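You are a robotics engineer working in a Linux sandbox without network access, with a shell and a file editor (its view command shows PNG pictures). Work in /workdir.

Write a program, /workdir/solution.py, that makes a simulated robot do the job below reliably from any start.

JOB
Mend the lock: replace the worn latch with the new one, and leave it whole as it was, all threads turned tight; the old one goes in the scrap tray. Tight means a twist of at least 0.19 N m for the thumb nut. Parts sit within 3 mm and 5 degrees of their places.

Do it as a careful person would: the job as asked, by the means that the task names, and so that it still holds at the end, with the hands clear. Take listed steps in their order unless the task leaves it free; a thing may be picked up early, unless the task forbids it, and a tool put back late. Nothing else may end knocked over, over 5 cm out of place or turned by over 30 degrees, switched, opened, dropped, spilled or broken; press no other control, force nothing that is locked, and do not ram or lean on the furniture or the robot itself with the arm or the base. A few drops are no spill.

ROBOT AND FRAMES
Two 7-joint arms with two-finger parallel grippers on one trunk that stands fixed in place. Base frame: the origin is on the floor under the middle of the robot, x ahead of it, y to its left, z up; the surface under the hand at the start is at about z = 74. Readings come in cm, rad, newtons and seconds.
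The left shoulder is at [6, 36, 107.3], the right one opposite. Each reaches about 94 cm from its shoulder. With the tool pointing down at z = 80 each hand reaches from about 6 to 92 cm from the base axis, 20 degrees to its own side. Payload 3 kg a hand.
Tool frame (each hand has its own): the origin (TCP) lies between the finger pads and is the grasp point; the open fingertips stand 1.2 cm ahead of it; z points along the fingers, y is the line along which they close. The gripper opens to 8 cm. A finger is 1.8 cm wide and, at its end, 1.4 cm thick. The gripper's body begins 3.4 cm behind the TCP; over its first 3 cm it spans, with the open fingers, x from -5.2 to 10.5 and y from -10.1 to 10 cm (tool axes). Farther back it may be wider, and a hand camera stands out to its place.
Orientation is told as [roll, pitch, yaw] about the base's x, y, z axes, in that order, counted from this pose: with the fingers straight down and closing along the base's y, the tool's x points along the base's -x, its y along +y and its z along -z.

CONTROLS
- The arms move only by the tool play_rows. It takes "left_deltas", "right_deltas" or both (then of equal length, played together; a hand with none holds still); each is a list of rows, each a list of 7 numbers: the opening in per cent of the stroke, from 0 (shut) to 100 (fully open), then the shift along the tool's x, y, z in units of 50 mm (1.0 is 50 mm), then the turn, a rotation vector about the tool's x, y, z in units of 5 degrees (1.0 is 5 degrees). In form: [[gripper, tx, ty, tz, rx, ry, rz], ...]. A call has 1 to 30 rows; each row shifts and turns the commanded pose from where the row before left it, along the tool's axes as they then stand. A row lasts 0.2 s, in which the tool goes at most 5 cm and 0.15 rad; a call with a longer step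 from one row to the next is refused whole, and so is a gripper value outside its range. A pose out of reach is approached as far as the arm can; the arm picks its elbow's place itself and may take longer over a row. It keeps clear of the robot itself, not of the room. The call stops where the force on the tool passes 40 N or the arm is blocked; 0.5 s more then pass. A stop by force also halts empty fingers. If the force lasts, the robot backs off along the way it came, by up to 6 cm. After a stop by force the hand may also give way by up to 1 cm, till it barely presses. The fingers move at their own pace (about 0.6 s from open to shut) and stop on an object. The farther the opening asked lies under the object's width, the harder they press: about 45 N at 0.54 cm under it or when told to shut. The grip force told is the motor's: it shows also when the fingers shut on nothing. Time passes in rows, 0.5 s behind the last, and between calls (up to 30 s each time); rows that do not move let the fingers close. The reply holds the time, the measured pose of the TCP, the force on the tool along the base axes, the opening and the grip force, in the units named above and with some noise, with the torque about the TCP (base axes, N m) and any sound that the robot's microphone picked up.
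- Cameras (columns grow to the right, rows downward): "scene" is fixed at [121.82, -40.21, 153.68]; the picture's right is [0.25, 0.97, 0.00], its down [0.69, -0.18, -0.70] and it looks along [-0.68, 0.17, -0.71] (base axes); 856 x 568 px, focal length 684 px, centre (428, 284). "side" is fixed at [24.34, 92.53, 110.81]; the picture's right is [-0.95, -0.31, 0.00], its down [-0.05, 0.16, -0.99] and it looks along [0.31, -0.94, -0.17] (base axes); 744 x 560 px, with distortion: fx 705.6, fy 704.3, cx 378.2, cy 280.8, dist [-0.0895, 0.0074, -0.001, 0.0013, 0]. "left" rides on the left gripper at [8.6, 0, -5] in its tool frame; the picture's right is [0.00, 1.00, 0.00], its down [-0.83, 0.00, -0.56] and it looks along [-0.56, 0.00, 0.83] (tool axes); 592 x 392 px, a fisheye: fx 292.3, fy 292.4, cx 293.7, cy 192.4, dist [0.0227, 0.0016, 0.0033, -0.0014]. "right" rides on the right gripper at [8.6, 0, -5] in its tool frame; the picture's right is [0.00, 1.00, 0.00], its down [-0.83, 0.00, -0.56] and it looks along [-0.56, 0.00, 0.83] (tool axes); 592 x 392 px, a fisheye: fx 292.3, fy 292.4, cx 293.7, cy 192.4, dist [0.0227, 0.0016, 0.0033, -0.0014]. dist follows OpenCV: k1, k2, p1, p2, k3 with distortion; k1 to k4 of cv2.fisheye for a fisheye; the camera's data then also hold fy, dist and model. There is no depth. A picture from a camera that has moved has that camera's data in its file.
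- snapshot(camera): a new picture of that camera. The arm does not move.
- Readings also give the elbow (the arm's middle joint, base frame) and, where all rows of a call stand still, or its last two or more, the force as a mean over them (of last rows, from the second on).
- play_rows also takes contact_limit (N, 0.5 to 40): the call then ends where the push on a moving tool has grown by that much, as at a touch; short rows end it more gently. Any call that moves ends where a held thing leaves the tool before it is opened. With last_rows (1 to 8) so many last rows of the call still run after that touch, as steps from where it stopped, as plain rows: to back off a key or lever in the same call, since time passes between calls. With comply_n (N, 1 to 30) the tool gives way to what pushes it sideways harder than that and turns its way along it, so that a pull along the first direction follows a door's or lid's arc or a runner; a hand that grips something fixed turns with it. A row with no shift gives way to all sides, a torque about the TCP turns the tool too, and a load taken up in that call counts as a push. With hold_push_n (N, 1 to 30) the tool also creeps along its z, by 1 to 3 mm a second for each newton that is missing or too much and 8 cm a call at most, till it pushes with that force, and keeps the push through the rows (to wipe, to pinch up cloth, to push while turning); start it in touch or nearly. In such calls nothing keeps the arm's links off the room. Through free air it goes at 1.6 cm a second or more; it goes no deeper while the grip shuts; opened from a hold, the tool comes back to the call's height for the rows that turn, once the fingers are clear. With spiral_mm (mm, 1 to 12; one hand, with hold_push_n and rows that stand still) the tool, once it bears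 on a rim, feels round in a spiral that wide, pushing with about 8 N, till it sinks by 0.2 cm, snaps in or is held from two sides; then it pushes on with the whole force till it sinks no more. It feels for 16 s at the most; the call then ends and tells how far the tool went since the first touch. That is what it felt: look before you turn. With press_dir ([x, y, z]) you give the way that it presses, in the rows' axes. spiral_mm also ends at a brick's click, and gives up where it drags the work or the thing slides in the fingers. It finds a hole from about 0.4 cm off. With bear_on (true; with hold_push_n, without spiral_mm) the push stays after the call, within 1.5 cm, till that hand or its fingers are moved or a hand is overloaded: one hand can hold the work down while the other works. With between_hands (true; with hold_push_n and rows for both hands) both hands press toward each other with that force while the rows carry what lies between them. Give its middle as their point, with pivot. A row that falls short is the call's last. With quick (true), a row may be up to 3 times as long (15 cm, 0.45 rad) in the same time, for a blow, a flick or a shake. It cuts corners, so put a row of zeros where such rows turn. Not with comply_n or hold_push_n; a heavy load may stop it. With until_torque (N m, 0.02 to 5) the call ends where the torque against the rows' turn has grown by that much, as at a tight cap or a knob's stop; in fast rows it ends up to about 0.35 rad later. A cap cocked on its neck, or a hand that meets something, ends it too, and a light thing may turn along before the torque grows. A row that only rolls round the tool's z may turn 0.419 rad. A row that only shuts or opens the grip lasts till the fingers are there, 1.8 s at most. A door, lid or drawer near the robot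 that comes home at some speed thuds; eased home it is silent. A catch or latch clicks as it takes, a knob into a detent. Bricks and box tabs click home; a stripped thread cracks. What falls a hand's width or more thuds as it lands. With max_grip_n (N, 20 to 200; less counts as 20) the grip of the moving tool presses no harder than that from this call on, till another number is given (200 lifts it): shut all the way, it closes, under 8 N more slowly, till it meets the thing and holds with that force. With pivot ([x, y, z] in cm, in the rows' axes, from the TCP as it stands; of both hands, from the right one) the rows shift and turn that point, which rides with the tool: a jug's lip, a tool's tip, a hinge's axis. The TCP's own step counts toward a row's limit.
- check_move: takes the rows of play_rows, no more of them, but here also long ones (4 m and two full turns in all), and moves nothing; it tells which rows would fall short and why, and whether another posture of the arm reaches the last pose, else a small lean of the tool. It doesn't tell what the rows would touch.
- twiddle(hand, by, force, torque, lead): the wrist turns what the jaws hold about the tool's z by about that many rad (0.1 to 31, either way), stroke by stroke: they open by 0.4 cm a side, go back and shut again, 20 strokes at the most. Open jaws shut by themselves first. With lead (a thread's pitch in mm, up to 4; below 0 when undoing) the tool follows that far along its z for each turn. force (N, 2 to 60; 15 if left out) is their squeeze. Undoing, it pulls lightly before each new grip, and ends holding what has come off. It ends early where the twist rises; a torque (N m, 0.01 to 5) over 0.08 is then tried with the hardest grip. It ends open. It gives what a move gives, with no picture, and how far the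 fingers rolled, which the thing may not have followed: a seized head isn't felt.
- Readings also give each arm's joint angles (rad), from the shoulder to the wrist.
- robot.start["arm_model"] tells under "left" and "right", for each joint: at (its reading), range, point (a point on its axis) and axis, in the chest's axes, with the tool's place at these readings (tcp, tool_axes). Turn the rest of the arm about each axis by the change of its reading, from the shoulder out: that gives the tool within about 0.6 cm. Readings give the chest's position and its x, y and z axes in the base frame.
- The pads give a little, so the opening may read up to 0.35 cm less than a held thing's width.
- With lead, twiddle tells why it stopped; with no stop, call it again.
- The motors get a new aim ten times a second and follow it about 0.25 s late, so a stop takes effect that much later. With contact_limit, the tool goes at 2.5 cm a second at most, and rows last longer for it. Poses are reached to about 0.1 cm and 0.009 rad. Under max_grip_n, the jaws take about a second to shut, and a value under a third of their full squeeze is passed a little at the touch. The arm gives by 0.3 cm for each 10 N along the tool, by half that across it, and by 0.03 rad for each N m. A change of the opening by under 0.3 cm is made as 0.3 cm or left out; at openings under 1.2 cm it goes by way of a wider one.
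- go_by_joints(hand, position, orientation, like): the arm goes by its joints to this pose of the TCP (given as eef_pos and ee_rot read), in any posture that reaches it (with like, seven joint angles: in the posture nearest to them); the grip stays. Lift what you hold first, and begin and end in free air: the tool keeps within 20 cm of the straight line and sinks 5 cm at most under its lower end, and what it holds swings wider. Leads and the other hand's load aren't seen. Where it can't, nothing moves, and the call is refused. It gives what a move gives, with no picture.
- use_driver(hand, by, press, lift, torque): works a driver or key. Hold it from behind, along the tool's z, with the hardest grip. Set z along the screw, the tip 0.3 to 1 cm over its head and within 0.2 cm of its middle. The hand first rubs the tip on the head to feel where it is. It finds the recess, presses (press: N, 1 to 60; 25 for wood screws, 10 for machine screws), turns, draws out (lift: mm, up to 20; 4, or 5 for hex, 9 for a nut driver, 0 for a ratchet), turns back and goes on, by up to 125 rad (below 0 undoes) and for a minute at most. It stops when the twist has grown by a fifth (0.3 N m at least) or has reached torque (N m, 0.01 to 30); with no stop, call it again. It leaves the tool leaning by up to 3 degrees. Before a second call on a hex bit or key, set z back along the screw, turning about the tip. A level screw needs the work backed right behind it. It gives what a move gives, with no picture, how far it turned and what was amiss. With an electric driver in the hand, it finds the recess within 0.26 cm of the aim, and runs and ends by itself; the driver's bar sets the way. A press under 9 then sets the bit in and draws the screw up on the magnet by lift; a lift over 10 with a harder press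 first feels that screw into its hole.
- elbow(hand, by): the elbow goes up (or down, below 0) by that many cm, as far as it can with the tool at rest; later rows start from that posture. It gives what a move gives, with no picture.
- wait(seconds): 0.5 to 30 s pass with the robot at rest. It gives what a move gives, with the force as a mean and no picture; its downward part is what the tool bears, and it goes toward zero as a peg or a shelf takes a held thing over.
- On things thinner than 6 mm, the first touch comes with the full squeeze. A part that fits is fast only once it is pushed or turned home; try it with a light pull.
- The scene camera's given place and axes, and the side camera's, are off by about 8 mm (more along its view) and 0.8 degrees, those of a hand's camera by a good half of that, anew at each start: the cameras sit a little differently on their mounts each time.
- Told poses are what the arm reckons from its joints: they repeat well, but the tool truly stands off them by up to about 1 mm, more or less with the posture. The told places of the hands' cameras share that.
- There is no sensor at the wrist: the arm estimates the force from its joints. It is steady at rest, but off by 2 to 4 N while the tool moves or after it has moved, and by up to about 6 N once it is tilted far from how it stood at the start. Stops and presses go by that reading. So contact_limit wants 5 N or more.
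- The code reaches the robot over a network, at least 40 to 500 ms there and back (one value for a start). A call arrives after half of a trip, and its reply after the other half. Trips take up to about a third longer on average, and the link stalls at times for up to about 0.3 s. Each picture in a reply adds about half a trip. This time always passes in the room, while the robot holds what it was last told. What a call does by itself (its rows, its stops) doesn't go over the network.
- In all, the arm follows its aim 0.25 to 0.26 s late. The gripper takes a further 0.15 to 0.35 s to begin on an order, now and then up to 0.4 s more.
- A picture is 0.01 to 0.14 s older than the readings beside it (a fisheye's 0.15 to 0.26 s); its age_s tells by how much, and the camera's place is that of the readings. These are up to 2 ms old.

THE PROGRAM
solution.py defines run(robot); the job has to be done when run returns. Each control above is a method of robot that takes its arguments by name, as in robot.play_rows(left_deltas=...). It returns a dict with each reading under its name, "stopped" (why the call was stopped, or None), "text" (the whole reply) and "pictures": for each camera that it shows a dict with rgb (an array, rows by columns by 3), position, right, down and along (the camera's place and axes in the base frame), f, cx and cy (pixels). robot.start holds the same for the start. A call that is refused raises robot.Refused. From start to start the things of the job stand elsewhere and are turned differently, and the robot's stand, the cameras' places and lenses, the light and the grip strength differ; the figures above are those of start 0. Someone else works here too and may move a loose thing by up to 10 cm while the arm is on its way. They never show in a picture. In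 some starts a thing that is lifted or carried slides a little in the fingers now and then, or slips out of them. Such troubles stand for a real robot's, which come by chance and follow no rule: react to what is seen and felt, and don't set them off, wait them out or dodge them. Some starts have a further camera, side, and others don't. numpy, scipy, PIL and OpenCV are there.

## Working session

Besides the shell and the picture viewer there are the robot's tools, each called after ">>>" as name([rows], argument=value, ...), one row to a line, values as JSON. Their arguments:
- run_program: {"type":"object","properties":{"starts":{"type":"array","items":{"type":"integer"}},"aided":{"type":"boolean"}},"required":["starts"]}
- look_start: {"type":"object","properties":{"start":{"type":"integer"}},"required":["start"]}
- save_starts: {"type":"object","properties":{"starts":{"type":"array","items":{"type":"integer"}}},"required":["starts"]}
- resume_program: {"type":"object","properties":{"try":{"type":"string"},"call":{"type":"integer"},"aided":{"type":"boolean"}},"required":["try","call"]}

Start 0 reads:
time_s: 0.0
left_eef_pos: [40.67, 5.72, 108.26]
left_ee_rot: [0.0, 0.0, 0.0]
left_force: [0.0, 0.0, 0.0]
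left_ft_torque: [0.0, 0.0, 0.0]
left_grip_width: 8.0
left_gripper_force: 0.0
left_joint angles: [0.555, -0.272, 0.152, 2.335, 0.047, 1.077, 0.681]
left_elbow: [4.81, 35.29, 139.93]
right_eef_pos: [52.23, -37.31, 107.02]
right_ee_rot: [0.0, 0.0, 0.0]
right_force: [0.0, 0.0, 0.0]
right_ft_torque: [0.0, 0.0, 0.0]
right_grip_width: 8.0
right_gripper_force: 0.1
right_joint angles: [-0.037, -0.251, 0.009, 2.351, 0.002, 1.042, -0.03]
right_elbow: [6.11, -35.9, 140.0]
chest position: [-0.0, 0.01, 107.29]
chest axes: [[1.0, 0.0, 0.0], [0.0, 1.0, 0.0], [0.0, 0.0, 1.0]]
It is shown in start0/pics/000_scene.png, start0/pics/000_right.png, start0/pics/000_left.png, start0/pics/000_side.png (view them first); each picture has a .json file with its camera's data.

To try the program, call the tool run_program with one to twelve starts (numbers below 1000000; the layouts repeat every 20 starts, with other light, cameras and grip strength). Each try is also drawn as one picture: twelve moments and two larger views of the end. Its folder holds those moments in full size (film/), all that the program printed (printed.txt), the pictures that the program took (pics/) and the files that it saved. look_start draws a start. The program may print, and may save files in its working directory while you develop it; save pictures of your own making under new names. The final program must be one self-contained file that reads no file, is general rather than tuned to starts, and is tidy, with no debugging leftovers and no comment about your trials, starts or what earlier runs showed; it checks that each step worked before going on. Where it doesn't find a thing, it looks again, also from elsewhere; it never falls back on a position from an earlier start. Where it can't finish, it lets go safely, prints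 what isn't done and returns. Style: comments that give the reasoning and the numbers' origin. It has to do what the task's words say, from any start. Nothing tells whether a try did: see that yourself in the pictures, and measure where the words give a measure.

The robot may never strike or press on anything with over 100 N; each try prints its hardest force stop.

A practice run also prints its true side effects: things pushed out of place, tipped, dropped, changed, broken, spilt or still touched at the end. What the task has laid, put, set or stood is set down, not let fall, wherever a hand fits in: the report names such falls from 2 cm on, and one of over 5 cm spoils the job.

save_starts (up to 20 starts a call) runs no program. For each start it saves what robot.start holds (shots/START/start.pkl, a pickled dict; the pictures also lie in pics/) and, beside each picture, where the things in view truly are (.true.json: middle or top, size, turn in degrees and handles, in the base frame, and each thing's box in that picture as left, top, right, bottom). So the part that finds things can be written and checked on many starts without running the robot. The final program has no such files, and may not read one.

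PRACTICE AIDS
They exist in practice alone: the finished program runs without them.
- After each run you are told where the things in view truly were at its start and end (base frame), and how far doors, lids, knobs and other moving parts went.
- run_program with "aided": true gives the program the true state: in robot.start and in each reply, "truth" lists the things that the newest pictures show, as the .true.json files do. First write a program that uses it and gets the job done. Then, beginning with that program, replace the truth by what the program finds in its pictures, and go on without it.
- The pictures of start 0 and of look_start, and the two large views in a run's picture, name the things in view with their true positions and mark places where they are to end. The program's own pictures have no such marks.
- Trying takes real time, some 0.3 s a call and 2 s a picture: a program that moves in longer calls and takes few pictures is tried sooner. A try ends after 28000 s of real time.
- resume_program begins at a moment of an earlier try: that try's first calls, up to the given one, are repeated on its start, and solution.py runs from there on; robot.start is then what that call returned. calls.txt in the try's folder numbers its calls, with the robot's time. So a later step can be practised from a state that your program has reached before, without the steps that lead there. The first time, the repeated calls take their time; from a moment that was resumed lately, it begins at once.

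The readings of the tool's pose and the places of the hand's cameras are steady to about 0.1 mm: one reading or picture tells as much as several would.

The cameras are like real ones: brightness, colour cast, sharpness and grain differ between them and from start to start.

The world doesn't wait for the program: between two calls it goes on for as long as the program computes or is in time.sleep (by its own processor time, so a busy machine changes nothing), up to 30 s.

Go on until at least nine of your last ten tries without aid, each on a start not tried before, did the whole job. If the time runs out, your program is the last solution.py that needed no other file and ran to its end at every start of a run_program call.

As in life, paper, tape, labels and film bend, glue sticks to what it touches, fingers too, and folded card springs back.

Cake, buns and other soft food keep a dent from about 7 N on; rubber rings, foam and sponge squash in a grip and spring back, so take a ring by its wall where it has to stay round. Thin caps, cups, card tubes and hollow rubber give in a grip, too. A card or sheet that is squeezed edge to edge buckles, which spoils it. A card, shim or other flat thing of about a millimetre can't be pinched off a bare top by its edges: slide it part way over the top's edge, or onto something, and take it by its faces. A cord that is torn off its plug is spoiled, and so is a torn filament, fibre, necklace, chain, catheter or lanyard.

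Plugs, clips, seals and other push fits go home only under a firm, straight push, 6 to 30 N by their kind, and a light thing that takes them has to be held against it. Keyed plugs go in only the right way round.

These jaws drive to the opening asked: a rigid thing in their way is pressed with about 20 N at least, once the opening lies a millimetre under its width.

```bash
cd /workdir; ls -laR . | head -50; for f in start0/pics/*.json; do echo $f; cat $f; echo; done; nproc; python3 -c "import cv2,scipy,numpy,sys;print(cv2.__version__,scipy.__version__,numpy.__version__,sys.version)"
```

```text
.:
total 16
drwxr-xr-x  4 agent agent 4096 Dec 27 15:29 .
drwxr-xr-x 22 root  root  4096 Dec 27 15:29 ..
drwxr-xr-x  2 agent agent 4096 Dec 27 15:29 pics
drwxr-xr-x  3 agent agent 4096 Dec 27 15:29 start0

./pics:
total 8
drwxr-xr-x 2 agent agent 4096 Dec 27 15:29 .
drwxr-xr-x 4 agent agent 4096 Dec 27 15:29 ..

./start0:
total 12
drwxr-xr-x 3 agent agent 4096 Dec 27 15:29 .
drwxr-xr-x 4 agent agent 4096 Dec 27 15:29 ..
drwxr-xr-x 2 agent agent 4096 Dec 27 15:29 pics

./start0/pics:
total 1768
drwxr-xr-x 2 agent agent   4096 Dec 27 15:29 .
drwxr-xr-x 3 agent agent   4096 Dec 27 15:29 ..
-rw-r--r-- 1 agent agent    267 Jan  1  1970 000_left.json
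-rw-r--r-- 1 agent agent 272857 Jan  1  1970 000_left.png
-rw-r--r-- 1 agent agent    268 Jan  1  1970 000_right.json
-rw-r--r-- 1 agent agent 359542 Jan  1  1970 000_right.png
-rw-r--r-- 1 agent agent    197 Jan  1  1970 000_scene.json
-rw-r--r-- 1 agent agent 629993 Jan  1  1970 000_scene.png
-rw-r--r-- 1 agent agent    275 Jan  1  1970 000_side.json
-rw-r--r-- 1 agent agent 518222 Jan  1  1970 000_side.png
start0/pics/000_left.json
{"position": [32.08, 5.69, 113.31], "right": [-0.0023, 1.0, 0.0013], "down": [0.8269, 0.0012, 0.5624], "along": [0.5624, 0.0023, -0.8269], "f": 292.3, "cx": 293.7, "cy": 192.4, "fy": 292.4, "dist": [0.0227, 0.0016, 0.0033, -0.0014], "model": "fisheye", "age_s": 0.24}
start0/pics/000_right.json
{"position": [43.6, -37.39, 111.96], "right": [-0.0014, 1.0, 0.0002], "down": [0.8264, 0.0011, 0.5631], "along": [0.5631, 0.001, -0.8264], "f": 292.3, "cx": 293.7, "cy": 192.4, "fy": 292.4, "dist": [0.0227, 0.0016, 0.0033, -0.0014], "model": "fisheye", "age_s": 0.248}
start0/pics/000_scene.json
{"position": [121.82, -40.21, 153.68], "right": [0.2473, 0.9689, 0.0], "down": [0.6894, -0.1759, -0.7027], "along": [-0.6809, 0.1738, -0.7115], "f": 683.5, "cx": 428.0, "cy": 284.0, "age_s": 0.066}
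start0/pics/000_side.json
{"position": [24.34, 92.53, 110.81], "right": [-0.9493, -0.3144, 0.0], "down": [-0.0529, 0.1597, -0.9857], "along": [0.3099, -0.9357, -0.1683], "f": 705.6, "cx": 378.2, "cy": 280.8, "fy": 704.3, "dist": [-0.0895, 0.0074, -0.001, 0.0013, 0], "model": "radial", "age_s": 0.051}
2
4.12.0 1.16.1 2.3.5 3.13.15 (main, Aug  5 2026, 12:25:43) [GCC 15.3.0]
```

View /workdir/start0/pics/000_scene.png

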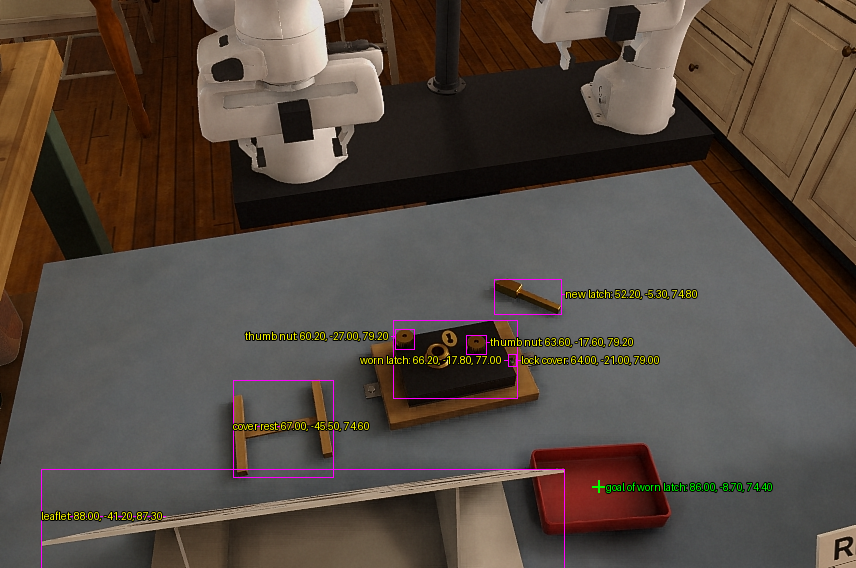

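View /workdir/start0/pics/000_right.png

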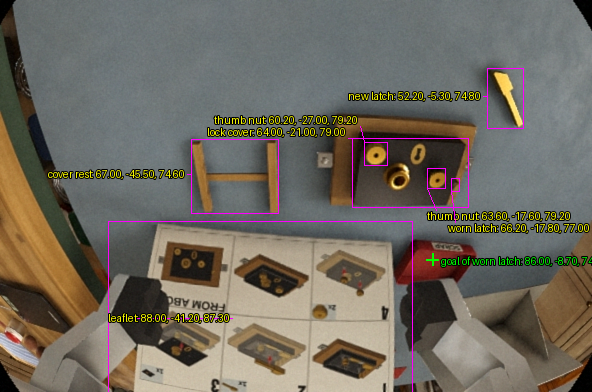

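View /workdir/start0/pics/000_left.png

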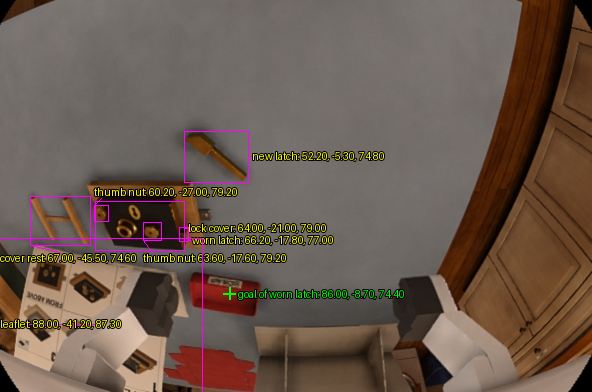

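View /workdir/start0/pics/000_side.png

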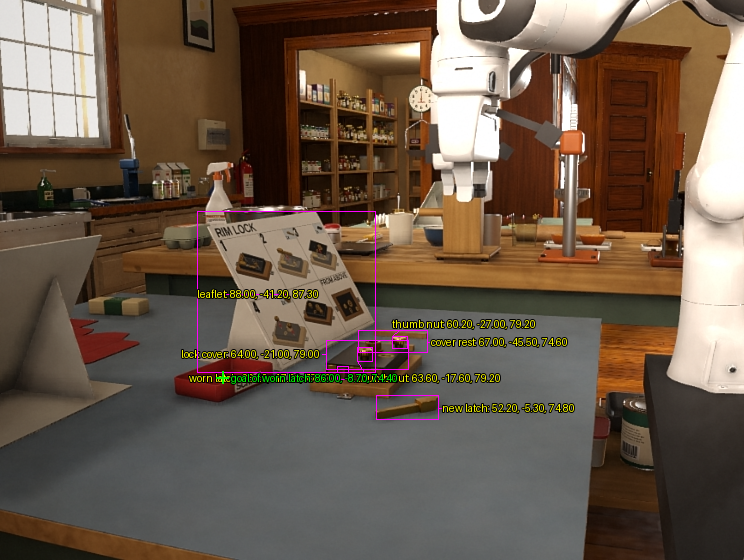

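>>> save_starts(starts=[0,1,2,3,4,5,6,7,8,9,10,11,12,13,14,15,16,17,18,19])

```text
shots/0: start.pkl, pics/000_scene.true.json, pics/000_right.true.json, pics/000_left.true.json, pics/000_side.true.json
shots/1: start.pkl, pics/000_scene.true.json, pics/000_right.true.json, pics/000_left.true.json, pics/000_side.true.json
shots/2: start.pkl, pics/000_scene.true.json, pics/000_right.true.json, pics/000_left.true.json, pics/000_side.true.json
shots/3: start.pkl, pics/000_scene.true.json, pics/000_right.true.json, pics/000_left.true.json, pics/000_side.true.json
shots/4: start.pkl, pics/000_scene.true.json, pics/000_right.true.json, pics/000_left.true.json, pics/000_side.true.json
shots/5: start.pkl, pics/000_scene.true.json, pics/000_right.true.json, pics/000_left.true.json, pics/000_side.true.json
shots/6: start.pkl, pics/000_scene.true.json, pics/000_right.true.json, pics/000_left.true.json, pics/000_side.true.json
shots/7: start.pkl, pics/000_scene.true.json, pics/000_right.true.json, pics/000_left.true.json, pics/000_side.true.json
shots/8: start.pkl, pics/000_scene.true.json, pics/000_right.true.json, pics/000_left.true.json, pics/000_side.true.json
shots/9: start.pkl, pics/000_scene.true.json, pics/000_right.true.json, pics/000_left.true.json, pics/000_side.true.json
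shots/10: start.pkl, pics/000_scene.true.json, pics/000_right.true.json, pics/000_left.true.json, pics/000_side.true.json
shots/11: start.pkl, pics/000_scene.true.json, pics/000_right.true.json, pics/000_left.true.json, pics/000_side.true.json
shots/12: start.pkl, pics/000_scene.true.json, pics/000_right.true.json, pics/000_left.true.json, pics/000_side.true.json
shots/13: start.pkl, pics/000_scene.true.json, pics/000_right.true.json, pics/000_left.true.json, pics/000_side.true.json
shots/14: start.pkl, pics/000_scene.true.json, pics/000_right.true.json, pics/000_left.true.json, pics/000_side.true.json
shots/15: start.pkl, pics/000_scene.true.json, pics/000_right.true.json, pics/000_left.true.json, pics/000_side.true.json
shots/16: start.pkl, pics/000_scene.true.json, pics/000_right.true.json, pics/000_left.true.json, pics/000_side.true.json
shots/17: start.pkl, pics/000_scene.true.json, pics/000_right.true.json, pics/000_left.true.json, pics/000_side.true.json
shots/18: start.pkl, pics/000_scene.true.json, pics/000_right.true.json, pics/000_left.true.json, pics/000_side.true.json
shots/19: start.pkl, pics/000_scene.true.json, pics/000_right.true.json, pics/000_left.true.json, pics/000_side.true.json
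```

```bash
cd /workdir; ls shots/0 shots/0/pics; cat shots/0/pics/000_right.true.json; echo; cat shots/0/pics/000_scene.true.json; python3 -c "
import pickle
d=pickle.load(open('shots/0/start.pkl','rb'))
for k,v in d.items():
    if k=='pictures': print({c:{kk:(vv if kk!='rgb' else vv.shape) for kk,vv in p.items()} for c,p in v.items()})
    else: print(k,repr(v))
"
```

```text
shots/0:
pics
start.pkl

shots/0/pics:
000_left.json
000_left.png
000_left.true.json
000_right.json
000_right.png
000_right.true.json
000_scene.json
000_scene.png
000_scene.true.json
000_side.json
000_side.png
000_side.true.json
{"time_s": 0.0, "things": [{"name": "new latch", "centre": [52.2, -5.3, 74.8], "size": [11.0, 2.0, 1.7], "yaw": 44.0, "tilt": 0, "foot_top_z": [74.0, 75.7], "box": [487, 68, 523, 128]}, {"name": "lock cover", "centre": [64.0, -21.0, 79.0], "size": [15.0, 10.4, 2.0], "yaw": -90.0, "tilt": 0, "foot_top_z": [78.0, 80.0], "box": [352, 138, 468, 207]}, {"name": "thumb nut", "centre": [63.6, -17.6, 79.2], "size": [2.6, 2.6, 1.8], "yaw": -90.0, "tilt": 0, "foot_top_z": [78.3, 80.1], "box": [427, 168, 445, 188]}, {"name": "thumb nut", "centre": [60.2, -27.0, 79.2], "size": [2.6, 2.6, 1.8], "yaw": -90.0, "tilt": 0, "foot_top_z": [78.3, 80.1], "box": [364, 142, 387, 165]}, {"name": "worn latch", "centre": [66.2, -17.8, 77.0], "size": [11.0, 2.0, 1.7], "yaw": -90.0, "tilt": 0, "foot_top_z": [76.2, 77.9], "box": [451, 178, 459, 191]}, {"name": "lock scrap", "top": [86.0, -8.7, 74.4], "size": [14.4, 9.4], "yaw": -100.0}, {"name": "cover rest", "centre": [67.0, -45.5, 74.6], "size": [12.0, 12.0, 1.2], "yaw": -90.0, "tilt": 0, "foot_top_z": [74.0, 75.2], "box": [191, 139, 278, 213]}, {"name": "leaflet", "centre": [88.0, -41.2, 87.3], "size": [42.0, 19.3, 26.5], "yaw": -95.0, "tilt": 0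, "foot_top_z": [74.0, 100.5], "box": [108, 221, 412, 413]}]}
{"time_s": 0.0, "things": [{"name": "new latch", "centre": [52.2, -5.3, 74.8], "size": [11.0, 2.0, 1.7], "yaw": 44.0, "tilt": 0, "foot_top_z": [74.0, 75.7], "box": [494, 279, 561, 314]}, {"name": "lock cover", "centre": [64.0, -21.0, 79.0], "size": [15.0, 10.4, 2.0], "yaw": -90.0, "tilt": 0, "foot_top_z": [78.0, 80.0], "box": [393, 320, 517, 398]}, {"name": "thumb nut", "centre": [63.6, -17.6, 79.2], "size": [2.6, 2.6, 1.8], "yaw": -90.0, "tilt": 0, "foot_top_z": [78.3, 80.1], "box": [466, 335, 486, 354]}, {"name": "thumb nut", "centre": [60.2, -27.0, 79.2], "size": [2.6, 2.6, 1.8], "yaw": -90.0, "tilt": 0, "foot_top_z": [78.3, 80.1], "box": [395, 329, 414, 349]}, {"name": "worn latch", "centre": [66.2, -17.8, 77.0], "size": [11.0, 2.0, 1.7], "yaw": -90.0, "tilt": 0, "foot_top_z": [76.2, 77.9], "box": [508, 354, 516, 366]}, {"name": "lock scrap", "top": [86.0, -8.7, 74.4], "size": [14.4, 9.4], "yaw": -100.0}, {"name": "cover rest", "centre": [67.0, -45.5, 74.6], "size": [12.0, 12.0, 1.2], "yaw": -90.0, "tilt": 0, "foot_top_z": [74.0, 75.2], "box": [233, 380, 333, 477]}, {"name": "leaflet", "centre": [88.0, -41.2, 87.3], "size": [42.0, 19.3, 26.5], "yaw": -95.0, "tilt": 0, "foot_top_z": [74.0, 100.5], "box": [41, 469, 564, 568]}]}stopped None
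text 'time_s: 0.0\nleft_eef_pos: [40.67, 5.72, 108.26]\nleft_ee_rot: [0.0, 0.0, 0.0]\nleft_force: [0.0, 0.0, 0.0]\nleft_ft_torque: [0.0, 0.0, 0.0]\nleft_grip_width: 8.0\nleft_gripper_force: 0.0\nleft_joint angles: [0.555, -0.272, 0.152, 2.335, 0.047, 1.077, 0.681]\nleft_elbow: [4.81, 35.29, 139.93]\nright_eef_pos: [52.23, -37.31, 107.02]\nright_ee_rot: [0.0, 0.0, 0.0]\nright_force: [0.0, 0.0, 0.0]\nright_ft_torque: [0.0, 0.0, 0.0]\nright_grip_width: 8.0\nright_gripper_force: 0.1\nright_joint angles: [-0.037, -0.251, 0.009, 2.351, 0.002, 1.042, -0.03]\nright_elbow: [6.11, -35.9, 140.0]\nchest position: [-0.0, 0.01, 107.29]\nchest axes: [[1.0, 0.0, 0.0], [0.0, 1.0, 0.0], [0.0, 0.0, 1.0]]'
time_s 0.0
left_eef_pos [40.67, 5.72, 108.26]
left_ee_rot [0.0, 0.0, 0.0]
left_force [0.0, 0.0, 0.0]
left_ft_torque [0.0, 0.0, 0.0]
left_grip_width 8.0
left_gripper_force 0.0
left_joint angles [0.555, -0.272, 0.152, 2.335, 0.047, 1.077, 0.681]
left_elbow [4.81, 35.29, 139.93]
right_eef_pos [52.23, -37.31, 107.02]
right_ee_rot [0.0, 0.0, 0.0]
right_force [0.0, 0.0, 0.0]
right_ft_torque [0.0, 0.0, 0.0]
right_grip_width 8.0
right_gripper_force 0.1
right_joint angles [-0.037, -0.251, 0.009, 2.351, 0.002, 1.042, -0.03]
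right_elbow [6.11, -35.9, 140.0]
chest position [-0.0, 0.01, 107.29]
chest axes [[1.0, 0.0, 0.0], [0.0, 1.0, 0.0], [0.0, 0.0, 1.0]]
{'scene': {'position': array([121.82, -40.21, 153.68]), 'right': array([0.2473, 0.9689, 0.    ]), 'down': array([ 0.6894, -0.1759, -0.7027]), 'along': array([-0.6809,  0.1738, -0.7115]), 'f': 683.5, 'cx': 428.0, 'cy': 284.0, 'age_s': 0.066, 'rgb': (568, 856, 3)}, 'right': {'position': array([ 43.6 , -37.39, 111.96]), 'right': array([-1.4e-03,  1.0e+00,  2.0e-04]), 'down': array([0.8264, 0.0011, 0.5631]), 'along': array([ 0.5631,  0.001 , -0.8264]), 'f': 292.3, 'cx': 293.7, 'cy': 192.4, 'fy': 292.4, 'dist': array([ 0.0227,  0.0016,  0.0033, -0.0014]), 'model': 'fisheye', 'age_s': 0.248, 'rgb': (392, 592, 3)}, 'left': {'position': array([ 32.08,   5.69, 113.31]), 'right': array([-0.0023,  1.    ,  0.0013]), 'down': array([0.8269, 0.0012, 0.5624]), 'along': array([ 0.5624,  0.0023, -0.8269]), 'f': 292.3, 'cx': 293.7, 'cy': 192.4, 'fy': 292.4, 'dist': array([ 0.0227,  0.0016,  0.0033, -0.0014]), 'model': 'fisheye', 'age_s': 0.24, 'rgb': (392, 592, 3)}, 'side': {'position': array([ 24.34,  92.53, 110.81]), 'right': array([-0.9493, -0.3144,  0.    ]), 'down': array([-0.0529,  0.1597, -0.9857]), 'along': array([ 0.3099, -0.9357, -0.1683]), 'f': 705.6, 'cx': 378.2, 'cy': 280.8, 'fy': 704.3, 'dist': array([-0.0895,  0.0074, -0.001 ,  0.0013,  0.    ]), 'model': 'radial', 'age_s': 0.051, 'rgb': (560, 744, 3)}}
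arm_model {'left': {'at': [0.55589, -0.2721, 0.15272, 2.33508, 0.04643, 1.07722, 0.68155], 'range': [[-2.86234, 2.86234], [-1.72788, 1.72788], [-2.86234, 2.86234], [0.10472, 3.03687], [-2.86234, 2.86234], [-0.57596, 3.12414], [-3.64774, 2.07694]], 'point': [[6.0, 36.0, 0.0], [6.0, 36.0, 0.0], [-1.21, 40.48, 30.44], [4.8, 35.27, 32.63], [33.85, 11.23, 21.65], [33.85, 11.23, 21.65], [40.68, 5.7, 10.94]], 'axis': [[0.0, 0.0, -1.0], [0.5277, 0.8494, 0.0], [0.2283, -0.1418, -0.9632], [0.646, 0.7623, 0.0409], [-0.6838, 0.5541, 0.4748], [0.6295, 0.777, 0.0], [0.0008, -0.0007, 1.0]], 'slides': [False, False, False, False, False, False, False], 'tcp': [40.67, 5.71, 0.94], 'tool_axes': [[-1.0, -0.0006, 0.0008], [-0.0006, 1.0, 0.0007], [-0.0008, 0.0007, -1.0]]}, 'right': {'at': [-0.037, -0.2515, 0.0082, 2.35061, 0.00227, 1.04249, -0.03037], 'range': [[-2.86234, 2.86234], [-1.72788, 1.72788], [-2.86234, 2.86234], [0.10472, 3.03687], [-2.86234, 2.86234], [-0.57596, 3.12414], [-3.64774, 2.07694]], 'point': [[6.0, -36.0, 0.0], [6.0, -36.0, 0.0], [-1.86, -35.71, 30.61], [6.13, -35.94, 32.66], [43.44, -37.05, 20.42], [43.44, -37.05, 20.42], [52.23, -37.31, 9.72]], 'axis': [[0.0, 0.0, 1.0], [0.0371, 0.9993, 0.0], [-0.2486, 0.0092, 0.9686], [0.0291, 0.9996, -0.0021], [0.8632, -0.0262, -0.5042], [0.0302, 0.9995, -0.0002], [0.0, -0.0002, -1.0]], 'slides': [False, False, False, False, False, False, False], 'tcp': [52.23, -37.32, -0.28], 'tool_axes': [[-1.0, -0.0001, 0.0], [-0.0001, 1.0, -0.0002], [0.0, -0.0002, -1.0]]}}
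```

```bash
cd /workdir; cat > tab.py <<'E'
import json,glob,pickle
for s in range(20):
    T={}
    for f in glob.glob(f'shots/{s}/pics/*.true.json'):
        for t in json.load(open(f))['things']:
            T[(t['name'],tuple(t.get('centre',t.get('top'))))]=t
    d=pickle.load(open(f'shots/{s}/start.pkl','rb'))
    print(s,list(d['pictures']),d['left_eef_pos'],d['right_eef_pos'],d['chest position'],d['chest axes'][0], d['pictures']['scene']['position'])
    for k in sorted(T):
        t=T[k];print('    ',k[0],k[1],t['size'],t['yaw'],t.get('tilt',''))
E
python3 tab.py
```

```text
0 ['scene', 'right', 'left', 'side'] [40.67, 5.72, 108.26] [52.23, -37.31, 107.02] [-0.0, 0.01, 107.29] [1.0, 0.0, 0.0] [121.82 -40.21 153.68]
     cover rest (67.0, -45.5, 74.6) [12.0, 12.0, 1.2] -90.0 0
     leaflet (88.0, -41.2, 87.3) [42.0, 19.3, 26.5] -95.0 0
     lock cover (64.0, -21.0, 79.0) [15.0, 10.4, 2.0] -90.0 0
     lock scrap (86.0, -8.7, 74.4) [14.4, 9.4] -100.0 
     new latch (52.2, -5.3, 74.8) [11.0, 2.0, 1.7] 44.0 0
     thumb nut (60.2, -27.0, 79.2) [2.6, 2.6, 1.8] -90.0 0
     thumb nut (63.6, -17.6, 79.2) [2.6, 2.6, 1.8] -90.0 0
     worn latch (66.2, -17.8, 77.0) [11.0, 2.0, 1.7] -90.0 0
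1 ['scene', 'right', 'left', 'side'] [60.87, 13.52, 103.9] [54.01, -26.63, 108.74] [0.0, -0.0, 107.3] [1.0, 0.0, 0.0] [ 10.19 -63.39 140.33]
     cover rest (62.0, -35.5, 74.6) [12.0, 12.0, 1.2] -90.0 0
     leaflet (90.9, -25.2, 87.3) [42.0, 19.3, 26.5] -106.0 0
     lock cover (59.0, -11.0, 79.0) [15.0, 10.4, 2.0] -90.0 0
     lock scrap (70.8, 11.3, 74.4) [14.4, 9.4] -102.0 
     new latch (45.8, 7.0, 74.8) [11.0, 2.0, 1.7] 163.0 0
     scrap tray (70.8, 11.3, 75.5) [15.0, 10.0, 3.0] -102.0 0
     thumb nut (55.2, -17.0, 79.2) [2.6, 2.6, 1.8] -90.0 0
     thumb nut (58.6, -7.6, 79.2) [2.6, 2.6, 1.8] -90.0 0
     worn latch (61.2, -7.8, 77.0) [11.0, 2.0, 1.7] -90.0 0
2 ['scene', 'right', 'left', 'side'] [61.55, 25.8, 102.09] [55.4, -25.5, 104.86] [0.01, 0.01, 107.31] [1.0, -0.0004, 0.0] [ 25.   -69.69 138.84]
     cover rest (62.0, -35.5, 74.6) [12.0, 12.0, 1.2] -90.0 0
     leaflet (89.6, -19.8, 87.3) [42.0, 19.3, 26.5] -107.0 0
     lock cover (59.0, -11.0, 79.0) [15.0, 10.4, 2.0] -90.0 0
     lock scrap (72.6, 15.9, 74.4) [14.4, 9.4] -78.0 
     new latch (45.7, 7.1, 74.8) [11.0, 2.0, 1.7] -6.0 0
     scrap tray (72.6, 15.9, 75.5) [15.0, 10.0, 3.0] -78.0 0
     thumb nut (55.2, -17.0, 79.2) [2.6, 2.6, 1.8] -90.0 0
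     thumb nut (58.6, -7.6, 79.2) [2.6, 2.6, 1.8] -90.0 0
     worn latch (61.2, -7.8, 77.0) [11.0, 2.0, 1.7] -90.0 0
3 ['scene', 'right', 'left', 'side'] [64.81, 24.34, 99.86] [53.52, -17.85, 110.34] [0.01, 0.0, 107.29] [1.0, -0.0004, 0.0] [ 43.95 -84.81 136.42]
     cover rest (67.0, -30.5, 74.6) [12.0, 12.0, 1.2] -90.0 0
     lock cover (64.0, -6.0, 79.0) [15.0, 10.4, 2.0] -90.0 0
     lock scrap (86.4, 13.3, 74.4) [14.4, 9.4] -88.0 
     new latch (56.9, 18.5, 74.8) [11.0, 2.0, 1.7] 91.0 0
     scrap tray (86.4, 13.3, 75.5) [15.0, 10.0, 3.0] -88.0 0
     thumb nut (60.2, -12.0, 79.2) [2.6, 2.6, 1.8] -90.0 0
     thumb nut (63.6, -2.6, 79.2) [2.6, 2.6, 1.8] -90.0 0
     worn latch (66.2, -2.8, 77.0) [11.0, 2.0, 1.7] -90.0 0
4 ['scene', 'right', 'left', 'side'] [56.74, 24.4, 101.47] [47.96, -25.4, 108.62] [0.01, 0.0, 107.3] [1.0, -0.0004, 0.0] [  26.89 -114.31  158.87]
     cover rest (62.0, -35.5, 74.6) [12.0, 12.0, 1.2] -90.0 0
     lock cover (59.0, -11.0, 79.0) [15.0, 10.4, 2.0] -90.0 0
     lock scrap (70.0, 12.3, 74.4) [14.4, 9.4] -65.0 
     new latch (42.8, 9.9, 74.8) [11.0, 2.0, 1.7] 157.0 0
     scrap tray (70.0, 12.3, 75.5) [15.0, 10.0, 3.0] -65.0 0
     thumb nut (55.2, -17.0, 79.2) [2.6, 2.6, 1.8] -90.0 0
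     thumb nut (58.6, -7.6, 79.2) [2.6, 2.6, 1.8] -90.0 0
     worn latch (61.2, -7.8, 77.0) [11.0, 2.0, 1.7] -90.0 0
5 ['scene', 'right', 'left', 'side'] [61.02, 12.23, 101.08] [58.34, -36.63, 107.92] [-0.01, 0.0, 107.3] [1.0, -0.0004, 0.0] [  -6.19 -101.82  160.31]
     cover rest (67.0, -40.5, 74.6) [12.0, 12.0, 1.2] -90.0 0
     leaflet (89.9, -29.5, 87.3) [42.0, 19.3, 26.5] -87.0 0
     lock cover (64.0, -16.0, 79.0) [15.0, 10.4, 2.0] -90.0 0
     lock scrap (73.0, 3.9, 74.4) [14.4, 9.4] -8.0 
     new latch (45.6, -11.2, 74.8) [11.0, 2.0, 1.7] -109.0 0
     scrap tray (73.0, 3.9, 75.5) [15.0, 10.0, 3.0] -8.0 0
     thumb nut (60.2, -22.0, 79.2) [2.6, 2.6, 1.8] -90.0 0
     thumb nut (63.6, -12.6, 79.2) [2.6, 2.6, 1.8] -90.0 0
     worn latch (66.2, -12.8, 77.0) [11.0, 2.0, 1.7] -90.0 0
6 ['scene', 'right', 'left', 'side'] [65.8, 17.14, 107.78] [55.37, -27.27, 100.97] [0.01, 0.01, 107.3] [1.0, -0.0004, 0.0] [ 26.14  61.27 143.26]
     cover rest (67.0, -35.5, 74.6) [12.0, 12.0, 1.2] -90.0 0
     leaflet (95.9, -19.9, 87.3) [42.0, 19.3, 26.5] -91.0 0
     lock cover (64.0, -11.0, 79.0) [15.0, 10.4, 2.0] -90.0 0
     lock scrap (65.2, 17.0, 74.4) [14.4, 9.4] 0.0 
     new latch (47.8, -4.6, 74.8) [11.0, 2.0, 1.7] -69.0 0
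     scrap tray (65.2, 17.0, 75.5) [15.0, 10.0, 3.0] 0.0 0
     thumb nut (60.2, -17.0, 79.2) [2.6, 2.6, 1.8] -90.0 0
     thumb nut (63.6, -7.6, 79.2) [2.6, 2.6, 1.8] -90.0 0
     worn latch (66.2, -7.8, 77.0) [11.0, 2.0, 1.7] -90.0 0
7 ['scene', 'right', 'left', 'side'] [59.54, 20.43, 104.33] [60.53, -33.14, 107.53] [-0.01, -0.02, 107.3] [1.0, -0.0004, 0.0] [100.25  20.34 162.02]
     cover rest (67.0, -40.5, 74.6) [12.0, 12.0, 1.2] -90.0 0
     leaflet (94.3, -23.5, 87.3) [42.0, 19.3, 26.5] -94.0 0
     lock cover (64.0, -16.0, 79.0) [15.0, 10.4, 2.0] -90.0 0
     lock scrap (67.1, 9.5, 74.4) [14.4, 9.4] -107.0 
     new latch (47.1, -1.2, 74.8) [11.0, 2.0, 1.7] -21.0 0
     scrap tray (67.1, 9.5, 75.5) [15.0, 10.0, 3.0] -107.0 0
     thumb nut (60.2, -22.0, 79.2) [2.6, 2.6, 1.8] -90.0 0
     thumb nut (63.6, -12.6, 79.2) [2.6, 2.6, 1.8] -90.0 0
     worn latch (66.2, -12.8, 77.0) [11.0, 2.0, 1.7] -90.0 0
8 ['scene', 'right', 'left', 'side'] [59.82, 17.38, 109.13] [44.45, -27.04, 110.73] [-0.01, -0.01, 107.3] [1.0, 0.0, 0.0] [  5.59  52.8  140.02]
     cover rest (62.0, -35.5, 74.6) [12.0, 12.0, 1.2] -90.0 0
     lock cover (59.0, -11.0, 79.0) [15.0, 10.4, 2.0] -90.0 0
     lock scrap (61.0, 16.4, 74.4) [14.4, 9.4] -81.0 
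     new latch (48.1, 10.9, 74.8) [11.0, 2.0, 1.7] 102.0 0
     scrap tray (61.0, 16.4, 75.5) [15.0, 10.0, 3.0] -81.0 0
     thumb nut (55.2, -17.0, 79.2) [2.6, 2.6, 1.8] -90.0 0
     thumb nut (58.6, -7.6, 79.2) [2.6, 2.6, 1.8] -90.0 0
     worn latch (61.2, -7.8, 77.0) [11.0, 2.0, 1.7] -90.0 0
9 ['scene', 'right', 'left', 'side'] [53.56, 10.76, 100.6] [42.13, -32.03, 101.15] [0.01, 0.01, 107.31] [1.0, -0.0004, 0.0] [ 41.94 -80.35 155.14]
     cover rest (67.0, -40.5, 74.6) [12.0, 12.0, 1.2] -90.0 0
     lock cover (64.0, -16.0, 79.0) [15.0, 10.4, 2.0] -90.0 0
     lock scrap (67.5, 10.8, 74.4) [14.4, 9.4] 98.0 
     new latch (52.4, -0.3, 74.8) [11.0, 2.0, 1.7] 76.0 0
     scrap tray (67.5, 10.8, 75.5) [15.0, 10.0, 3.0] 98.0 0
     thumb nut (60.2, -22.0, 79.2) [2.6, 2.6, 1.8] -90.0 0
     thumb nut (63.6, -12.6, 79.2) [2.6, 2.6, 1.8] -90.0 0
     worn latch (66.2, -12.8, 77.0) [11.0, 2.0, 1.7] -90.0 0
10 ['scene', 'right', 'left', 'side'] [62.67, 30.53, 103.49] [54.04, -20.26, 108.92] [0.01, 0.02, 107.3] [1.0, -0.0004, 0.0] [ 17.33  62.05 142.55]
     cover rest (62.0, -30.5, 74.6) [12.0, 12.0, 1.2] -90.0 0
     leaflet (87.2, -13.7, 87.3) [42.0, 19.3, 26.5] -97.0 0
     lock cover (59.0, -6.0, 79.0) [15.0, 10.4, 2.0] -90.0 0
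     lock scrap (72.7, 19.4, 74.4) [14.4, 9.4] -113.0 
     new latch (52.1, 22.6, 74.8) [11.0, 2.0, 1.7] 23.0 0
     scrap tray (72.7, 19.4, 75.5) [15.0, 10.0, 3.0] -113.0 0
     thumb nut (55.2, -12.0, 79.2) [2.6, 2.6, 1.8] -90.0 0
     thumb nut (58.6, -2.6, 79.2) [2.6, 2.6, 1.8] -90.0 0
     worn latch (61.2, -2.8, 77.0) [11.0, 2.0, 1.7] -90.0 0
11 ['scene', 'right', 'left', 'side'] [59.78, 19.27, 103.31] [50.36, -26.09, 106.19] [0.0, 0.01, 107.28] [1.0, -0.0004, 0.0] [121.6  -15.26 151.27]
     cover rest (67.0, -30.5, 74.6) [12.0, 12.0, 1.2] -90.0 0
     lock cover (64.0, -6.0, 79.0) [15.0, 10.4, 2.0] -90.0 0
     lock scrap (77.8, 15.3, 74.4) [14.4, 9.4] -101.0 
     new latch (54.7, 17.0, 74.8) [11.0, 2.0, 1.7] 31.0 0
     scrap tray (77.8, 15.3, 75.5) [15.0, 10.0, 3.0] -101.0 0
     thumb nut (60.2, -12.0, 79.2) [2.6, 2.6, 1.8] -90.0 0
     thumb nut (63.6, -2.6, 79.2) [2.6, 2.6, 1.8] -90.0 0
     worn latch (66.2, -2.8, 77.0) [11.0, 2.0, 1.7] -90.0 0
12 ['scene', 'right', 'left', 'side'] [55.61, 16.8, 107.1] [51.21, -29.38, 101.62] [0.0, -0.01, 107.3] [1.0, 0.0, 0.0] [ 50.69 -77.78 154.52]
     cover rest (62.0, -40.5, 74.6) [12.0, 12.0, 1.2] -90.0 0
     leaflet (91.2, -30.8, 87.3) [42.0, 19.3, 26.5] -84.0 0
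     lock cover (59.0, -16.0, 79.0) [15.0, 10.4, 2.0] -90.0 0
     lock scrap (74.2, 8.9, 74.4) [14.4, 9.4] -124.0 
     new latch (59.2, 13.3, 74.8) [11.0, 2.0, 1.7] 56.0 0
     scrap tray (74.2, 8.9, 75.5) [15.0, 10.0, 3.0] -124.0 0
     thumb nut (55.2, -22.0, 79.2) [2.6, 2.6, 1.8] -90.0 0
     thumb nut (58.6, -12.6, 79.2) [2.6, 2.6, 1.8] -90.0 0
     worn latch (61.2, -12.8, 77.0) [11.0, 2.0, 1.7] -90.0 0
13 ['scene', 'right', 'left', 'side'] [63.85, 17.14, 99.92] [48.0, -20.76, 106.32] [0.01, -0.0, 107.3] [1.0, -0.0004, 0.0] [114.72  -2.34 153.44]
     cover rest (62.0, -35.5, 74.6) [12.0, 12.0, 1.2] -90.0 0
     lock cover (59.0, -11.0, 79.0) [15.0, 10.4, 2.0] -90.0 0
     lock scrap (58.5, 17.9, 74.4) [14.4, 9.4] 109.0 
     new latch (39.7, -4.3, 74.8) [11.0, 2.0, 1.7] -129.0 0
     scrap tray (58.5, 17.9, 75.5) [15.0, 10.0, 3.0] 109.0 0
     thumb nut (55.2, -17.0, 79.2) [2.6, 2.6, 1.8] -90.0 0
     thumb nut (58.6, -7.6, 79.2) [2.6, 2.6, 1.8] -90.0 0
     worn latch (61.2, -7.8, 77.0) [11.0, 2.0, 1.7] -90.0 0
14 ['scene', 'right', 'left', 'side'] [62.47, 24.3, 108.05] [62.32, -30.38, 106.17] [0.01, -0.01, 107.3] [1.0, 0.0, 0.0] [112.69 -18.67 165.67]
     cover rest (72.0, -35.5, 74.6) [12.0, 12.0, 1.2] -90.0 0
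     leaflet (90.8, -26.0, 87.3) [42.0, 19.3, 26.5] -87.0 0
     lock cover (69.0, -11.0, 79.0) [15.0, 10.4, 2.0] -90.0 0
     lock scrap (75.5, 23.5, 74.4) [14.4, 9.4] 121.0 
     new latch (46.4, 5.9, 74.8) [11.0, 2.0, 1.7] -18.0 0
     scrap tray (75.5, 23.5, 75.5) [15.0, 10.0, 3.0] 121.0 0
     thumb nut (65.2, -17.0, 79.2) [2.6, 2.6, 1.8] -90.0 0
     thumb nut (68.6, -7.6, 79.2) [2.6, 2.6, 1.8] -90.0 0
     worn latch (71.2, -7.8, 77.0) [11.0, 2.0, 1.7] -90.0 0
15 ['scene', 'right', 'left', 'side'] [52.32, 11.36, 108.72] [47.04, -25.37, 108.5] [-0.0, 0.01, 107.31] [1.0, 0.0, 0.0] [ 74.1   54.96 187.92]
     cover rest (62.0, -40.5, 74.6) [12.0, 12.0, 1.2] -90.0 0
     lock cover (59.0, -16.0, 79.0) [15.0, 10.4, 2.0] -90.0 0
     lock scrap (74.8, 2.7, 74.4) [14.4, 9.4] -88.0 
     new latch (57.7, 10.8, 74.8) [11.0, 2.0, 1.7] -91.0 0
     scrap tray (74.8, 2.7, 75.5) [15.0, 10.0, 3.0] -88.0 0
     thumb nut (55.2, -22.0, 79.2) [2.6, 2.6, 1.8] -90.0 0
     thumb nut (58.6, -12.6, 79.2) [2.6, 2.6, 1.8] -90.0 0
     worn latch (61.2, -12.8, 77.0) [11.0, 2.0, 1.7] -90.0 0
16 ['scene', 'right', 'left', 'side'] [62.42, 25.36, 102.22] [51.83, -31.42, 103.21] [0.02, -0.0, 107.3] [1.0, 0.0, 0.0] [ 27.4  -70.47 137.56]
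     cover rest (62.0, -35.5, 74.6) [12.0, 12.0, 1.2] -90.0 0
     leaflet (89.5, -24.1, 87.3) [42.0, 19.3, 26.5] -104.0 0
     lock cover (59.0, -11.0, 79.0) [15.0, 10.4, 2.0] -90.0 0
     lock scrap (75.9, 12.0, 74.4) [14.4, 9.4] -92.0 
     new latch (51.1, 7.1, 74.8) [11.0, 2.0, 1.7] 158.0 0
     scrap tray (75.9, 12.0, 75.5) [15.0, 10.0, 3.0] -92.0 0
     thumb nut (55.2, -17.0, 79.2) [2.6, 2.6, 1.8] -90.0 0
     thumb nut (58.6, -7.6, 79.2) [2.6, 2.6, 1.8] -90.0 0
     worn latch (61.2, -7.8, 77.0) [11.0, 2.0, 1.7] -90.0 0
17 ['scene', 'right', 'left', 'side'] [50.15, 14.5, 101.17] [59.75, -27.98, 104.2] [0.01, 0.0, 107.3] [1.0, -0.0004, 0.0] [ 23.21 -65.81 149.84]
     cover rest (62.0, -35.5, 74.6) [12.0, 12.0, 1.2] -90.0 0
     leaflet (88.5, -22.8, 87.3) [42.0, 19.3, 26.5] -75.0 0
     lock cover (59.0, -11.0, 79.0) [15.0, 10.4, 2.0] -90.0 0
     lock scrap (73.5, 15.7, 74.4) [14.4, 9.4] -68.0 
     new latch (55.3, 10.0, 74.8) [11.0, 2.0, 1.7] -107.0 0
     scrap tray (73.5, 15.7, 75.5) [15.0, 10.0, 3.0] -68.0 0
     thumb nut (55.2, -17.0, 79.2) [2.6, 2.6, 1.8] -90.0 0
     thumb nut (58.6, -7.6, 79.2) [2.6, 2.6, 1.8] -90.0 0
     worn latch (61.2, -7.8, 77.0) [11.0, 2.0, 1.7] -90.0 0
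18 ['scene', 'right', 'left', 'side'] [64.86, 23.82, 108.96] [44.4, -26.57, 102.1] [-0.01, 0.01, 107.31] [1.0, -0.0004, 0.0] [  7.7   63.35 145.18]
     cover rest (62.0, -35.5, 74.6) [12.0, 12.0, 1.2] -90.0 0
     lock cover (59.0, -11.0, 79.0) [15.0, 10.4, 2.0] -90.0 0
     lock scrap (61.4, 25.1, 74.4) [14.4, 9.4] 155.0 
     new latch (36.2, 1.8, 74.8) [11.0, 2.0, 1.7] 162.0 0
     scrap tray (61.4, 25.1, 75.5) [15.0, 10.0, 3.0] 155.0 0
     thumb nut (55.2, -17.0, 79.2) [2.6, 2.6, 1.8] -90.0 0
     thumb nut (58.6, -7.6, 79.2) [2.6, 2.6, 1.8] -90.0 0
     worn latch (61.2, -7.8, 77.0) [11.0, 2.0, 1.7] -90.0 0
19 ['scene', 'right', 'left', 'side'] [61.71, 15.56, 110.11] [52.64, -26.34, 100.79] [-0.01, 0.0, 107.29] [1.0, -0.0004, 0.0] [110.59  10.01 158.26]
     cover rest (62.0, -35.5, 74.6) [12.0, 12.0, 1.2] -90.0 0
     leaflet (84.3, -22.4, 87.3) [42.0, 19.3, 26.5] -79.0 0
     lock cover (59.0, -11.0, 79.0) [15.0, 10.4, 2.0] -90.0 0
     lock scrap (70.9, 16.2, 74.4) [14.4, 9.4] -57.0 
     new latch (37.8, 6.9, 74.8) [11.0, 2.0, 1.7] 173.0 0
     scrap tray (70.9, 16.2, 75.5) [15.0, 10.0, 3.0] -57.0 0
     thumb nut (55.2, -17.0, 79.2) [2.6, 2.6, 1.8] -90.0 0
     thumb nut (58.6, -7.6, 79.2) [2.6, 2.6, 1.8] -90.0 0
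     worn latch (61.2, -7.8, 77.0) [11.0, 2.0, 1.7] -90.0 0
```

```bash
cd /workdir; mkdir -p v; python3 -c "
import pickle,cv2,numpy as np
for part in range(2):
    ims=[]
    for s in range(part*10,part*10+10):
        d=pickle.load(open(f'shots/{s}/start.pkl','rb'))
        im=cv2.resize(d['pictures']['scene']['rgb'][:,:,::-1],(640,425),interpolation=cv2.INTER_AREA).copy()
        cv2.putText(im,str(s),(10,30),0,1,(0,255,255),2);ims.append(im)
    ims+= [ims[0]*0]*2
    cv2.imwrite(f'v/scenes{part}.png',np.vstack([np.hstack(ims[i*3:i*3+3]) for i in range(4)]))
"
```

```text
(no output)
```

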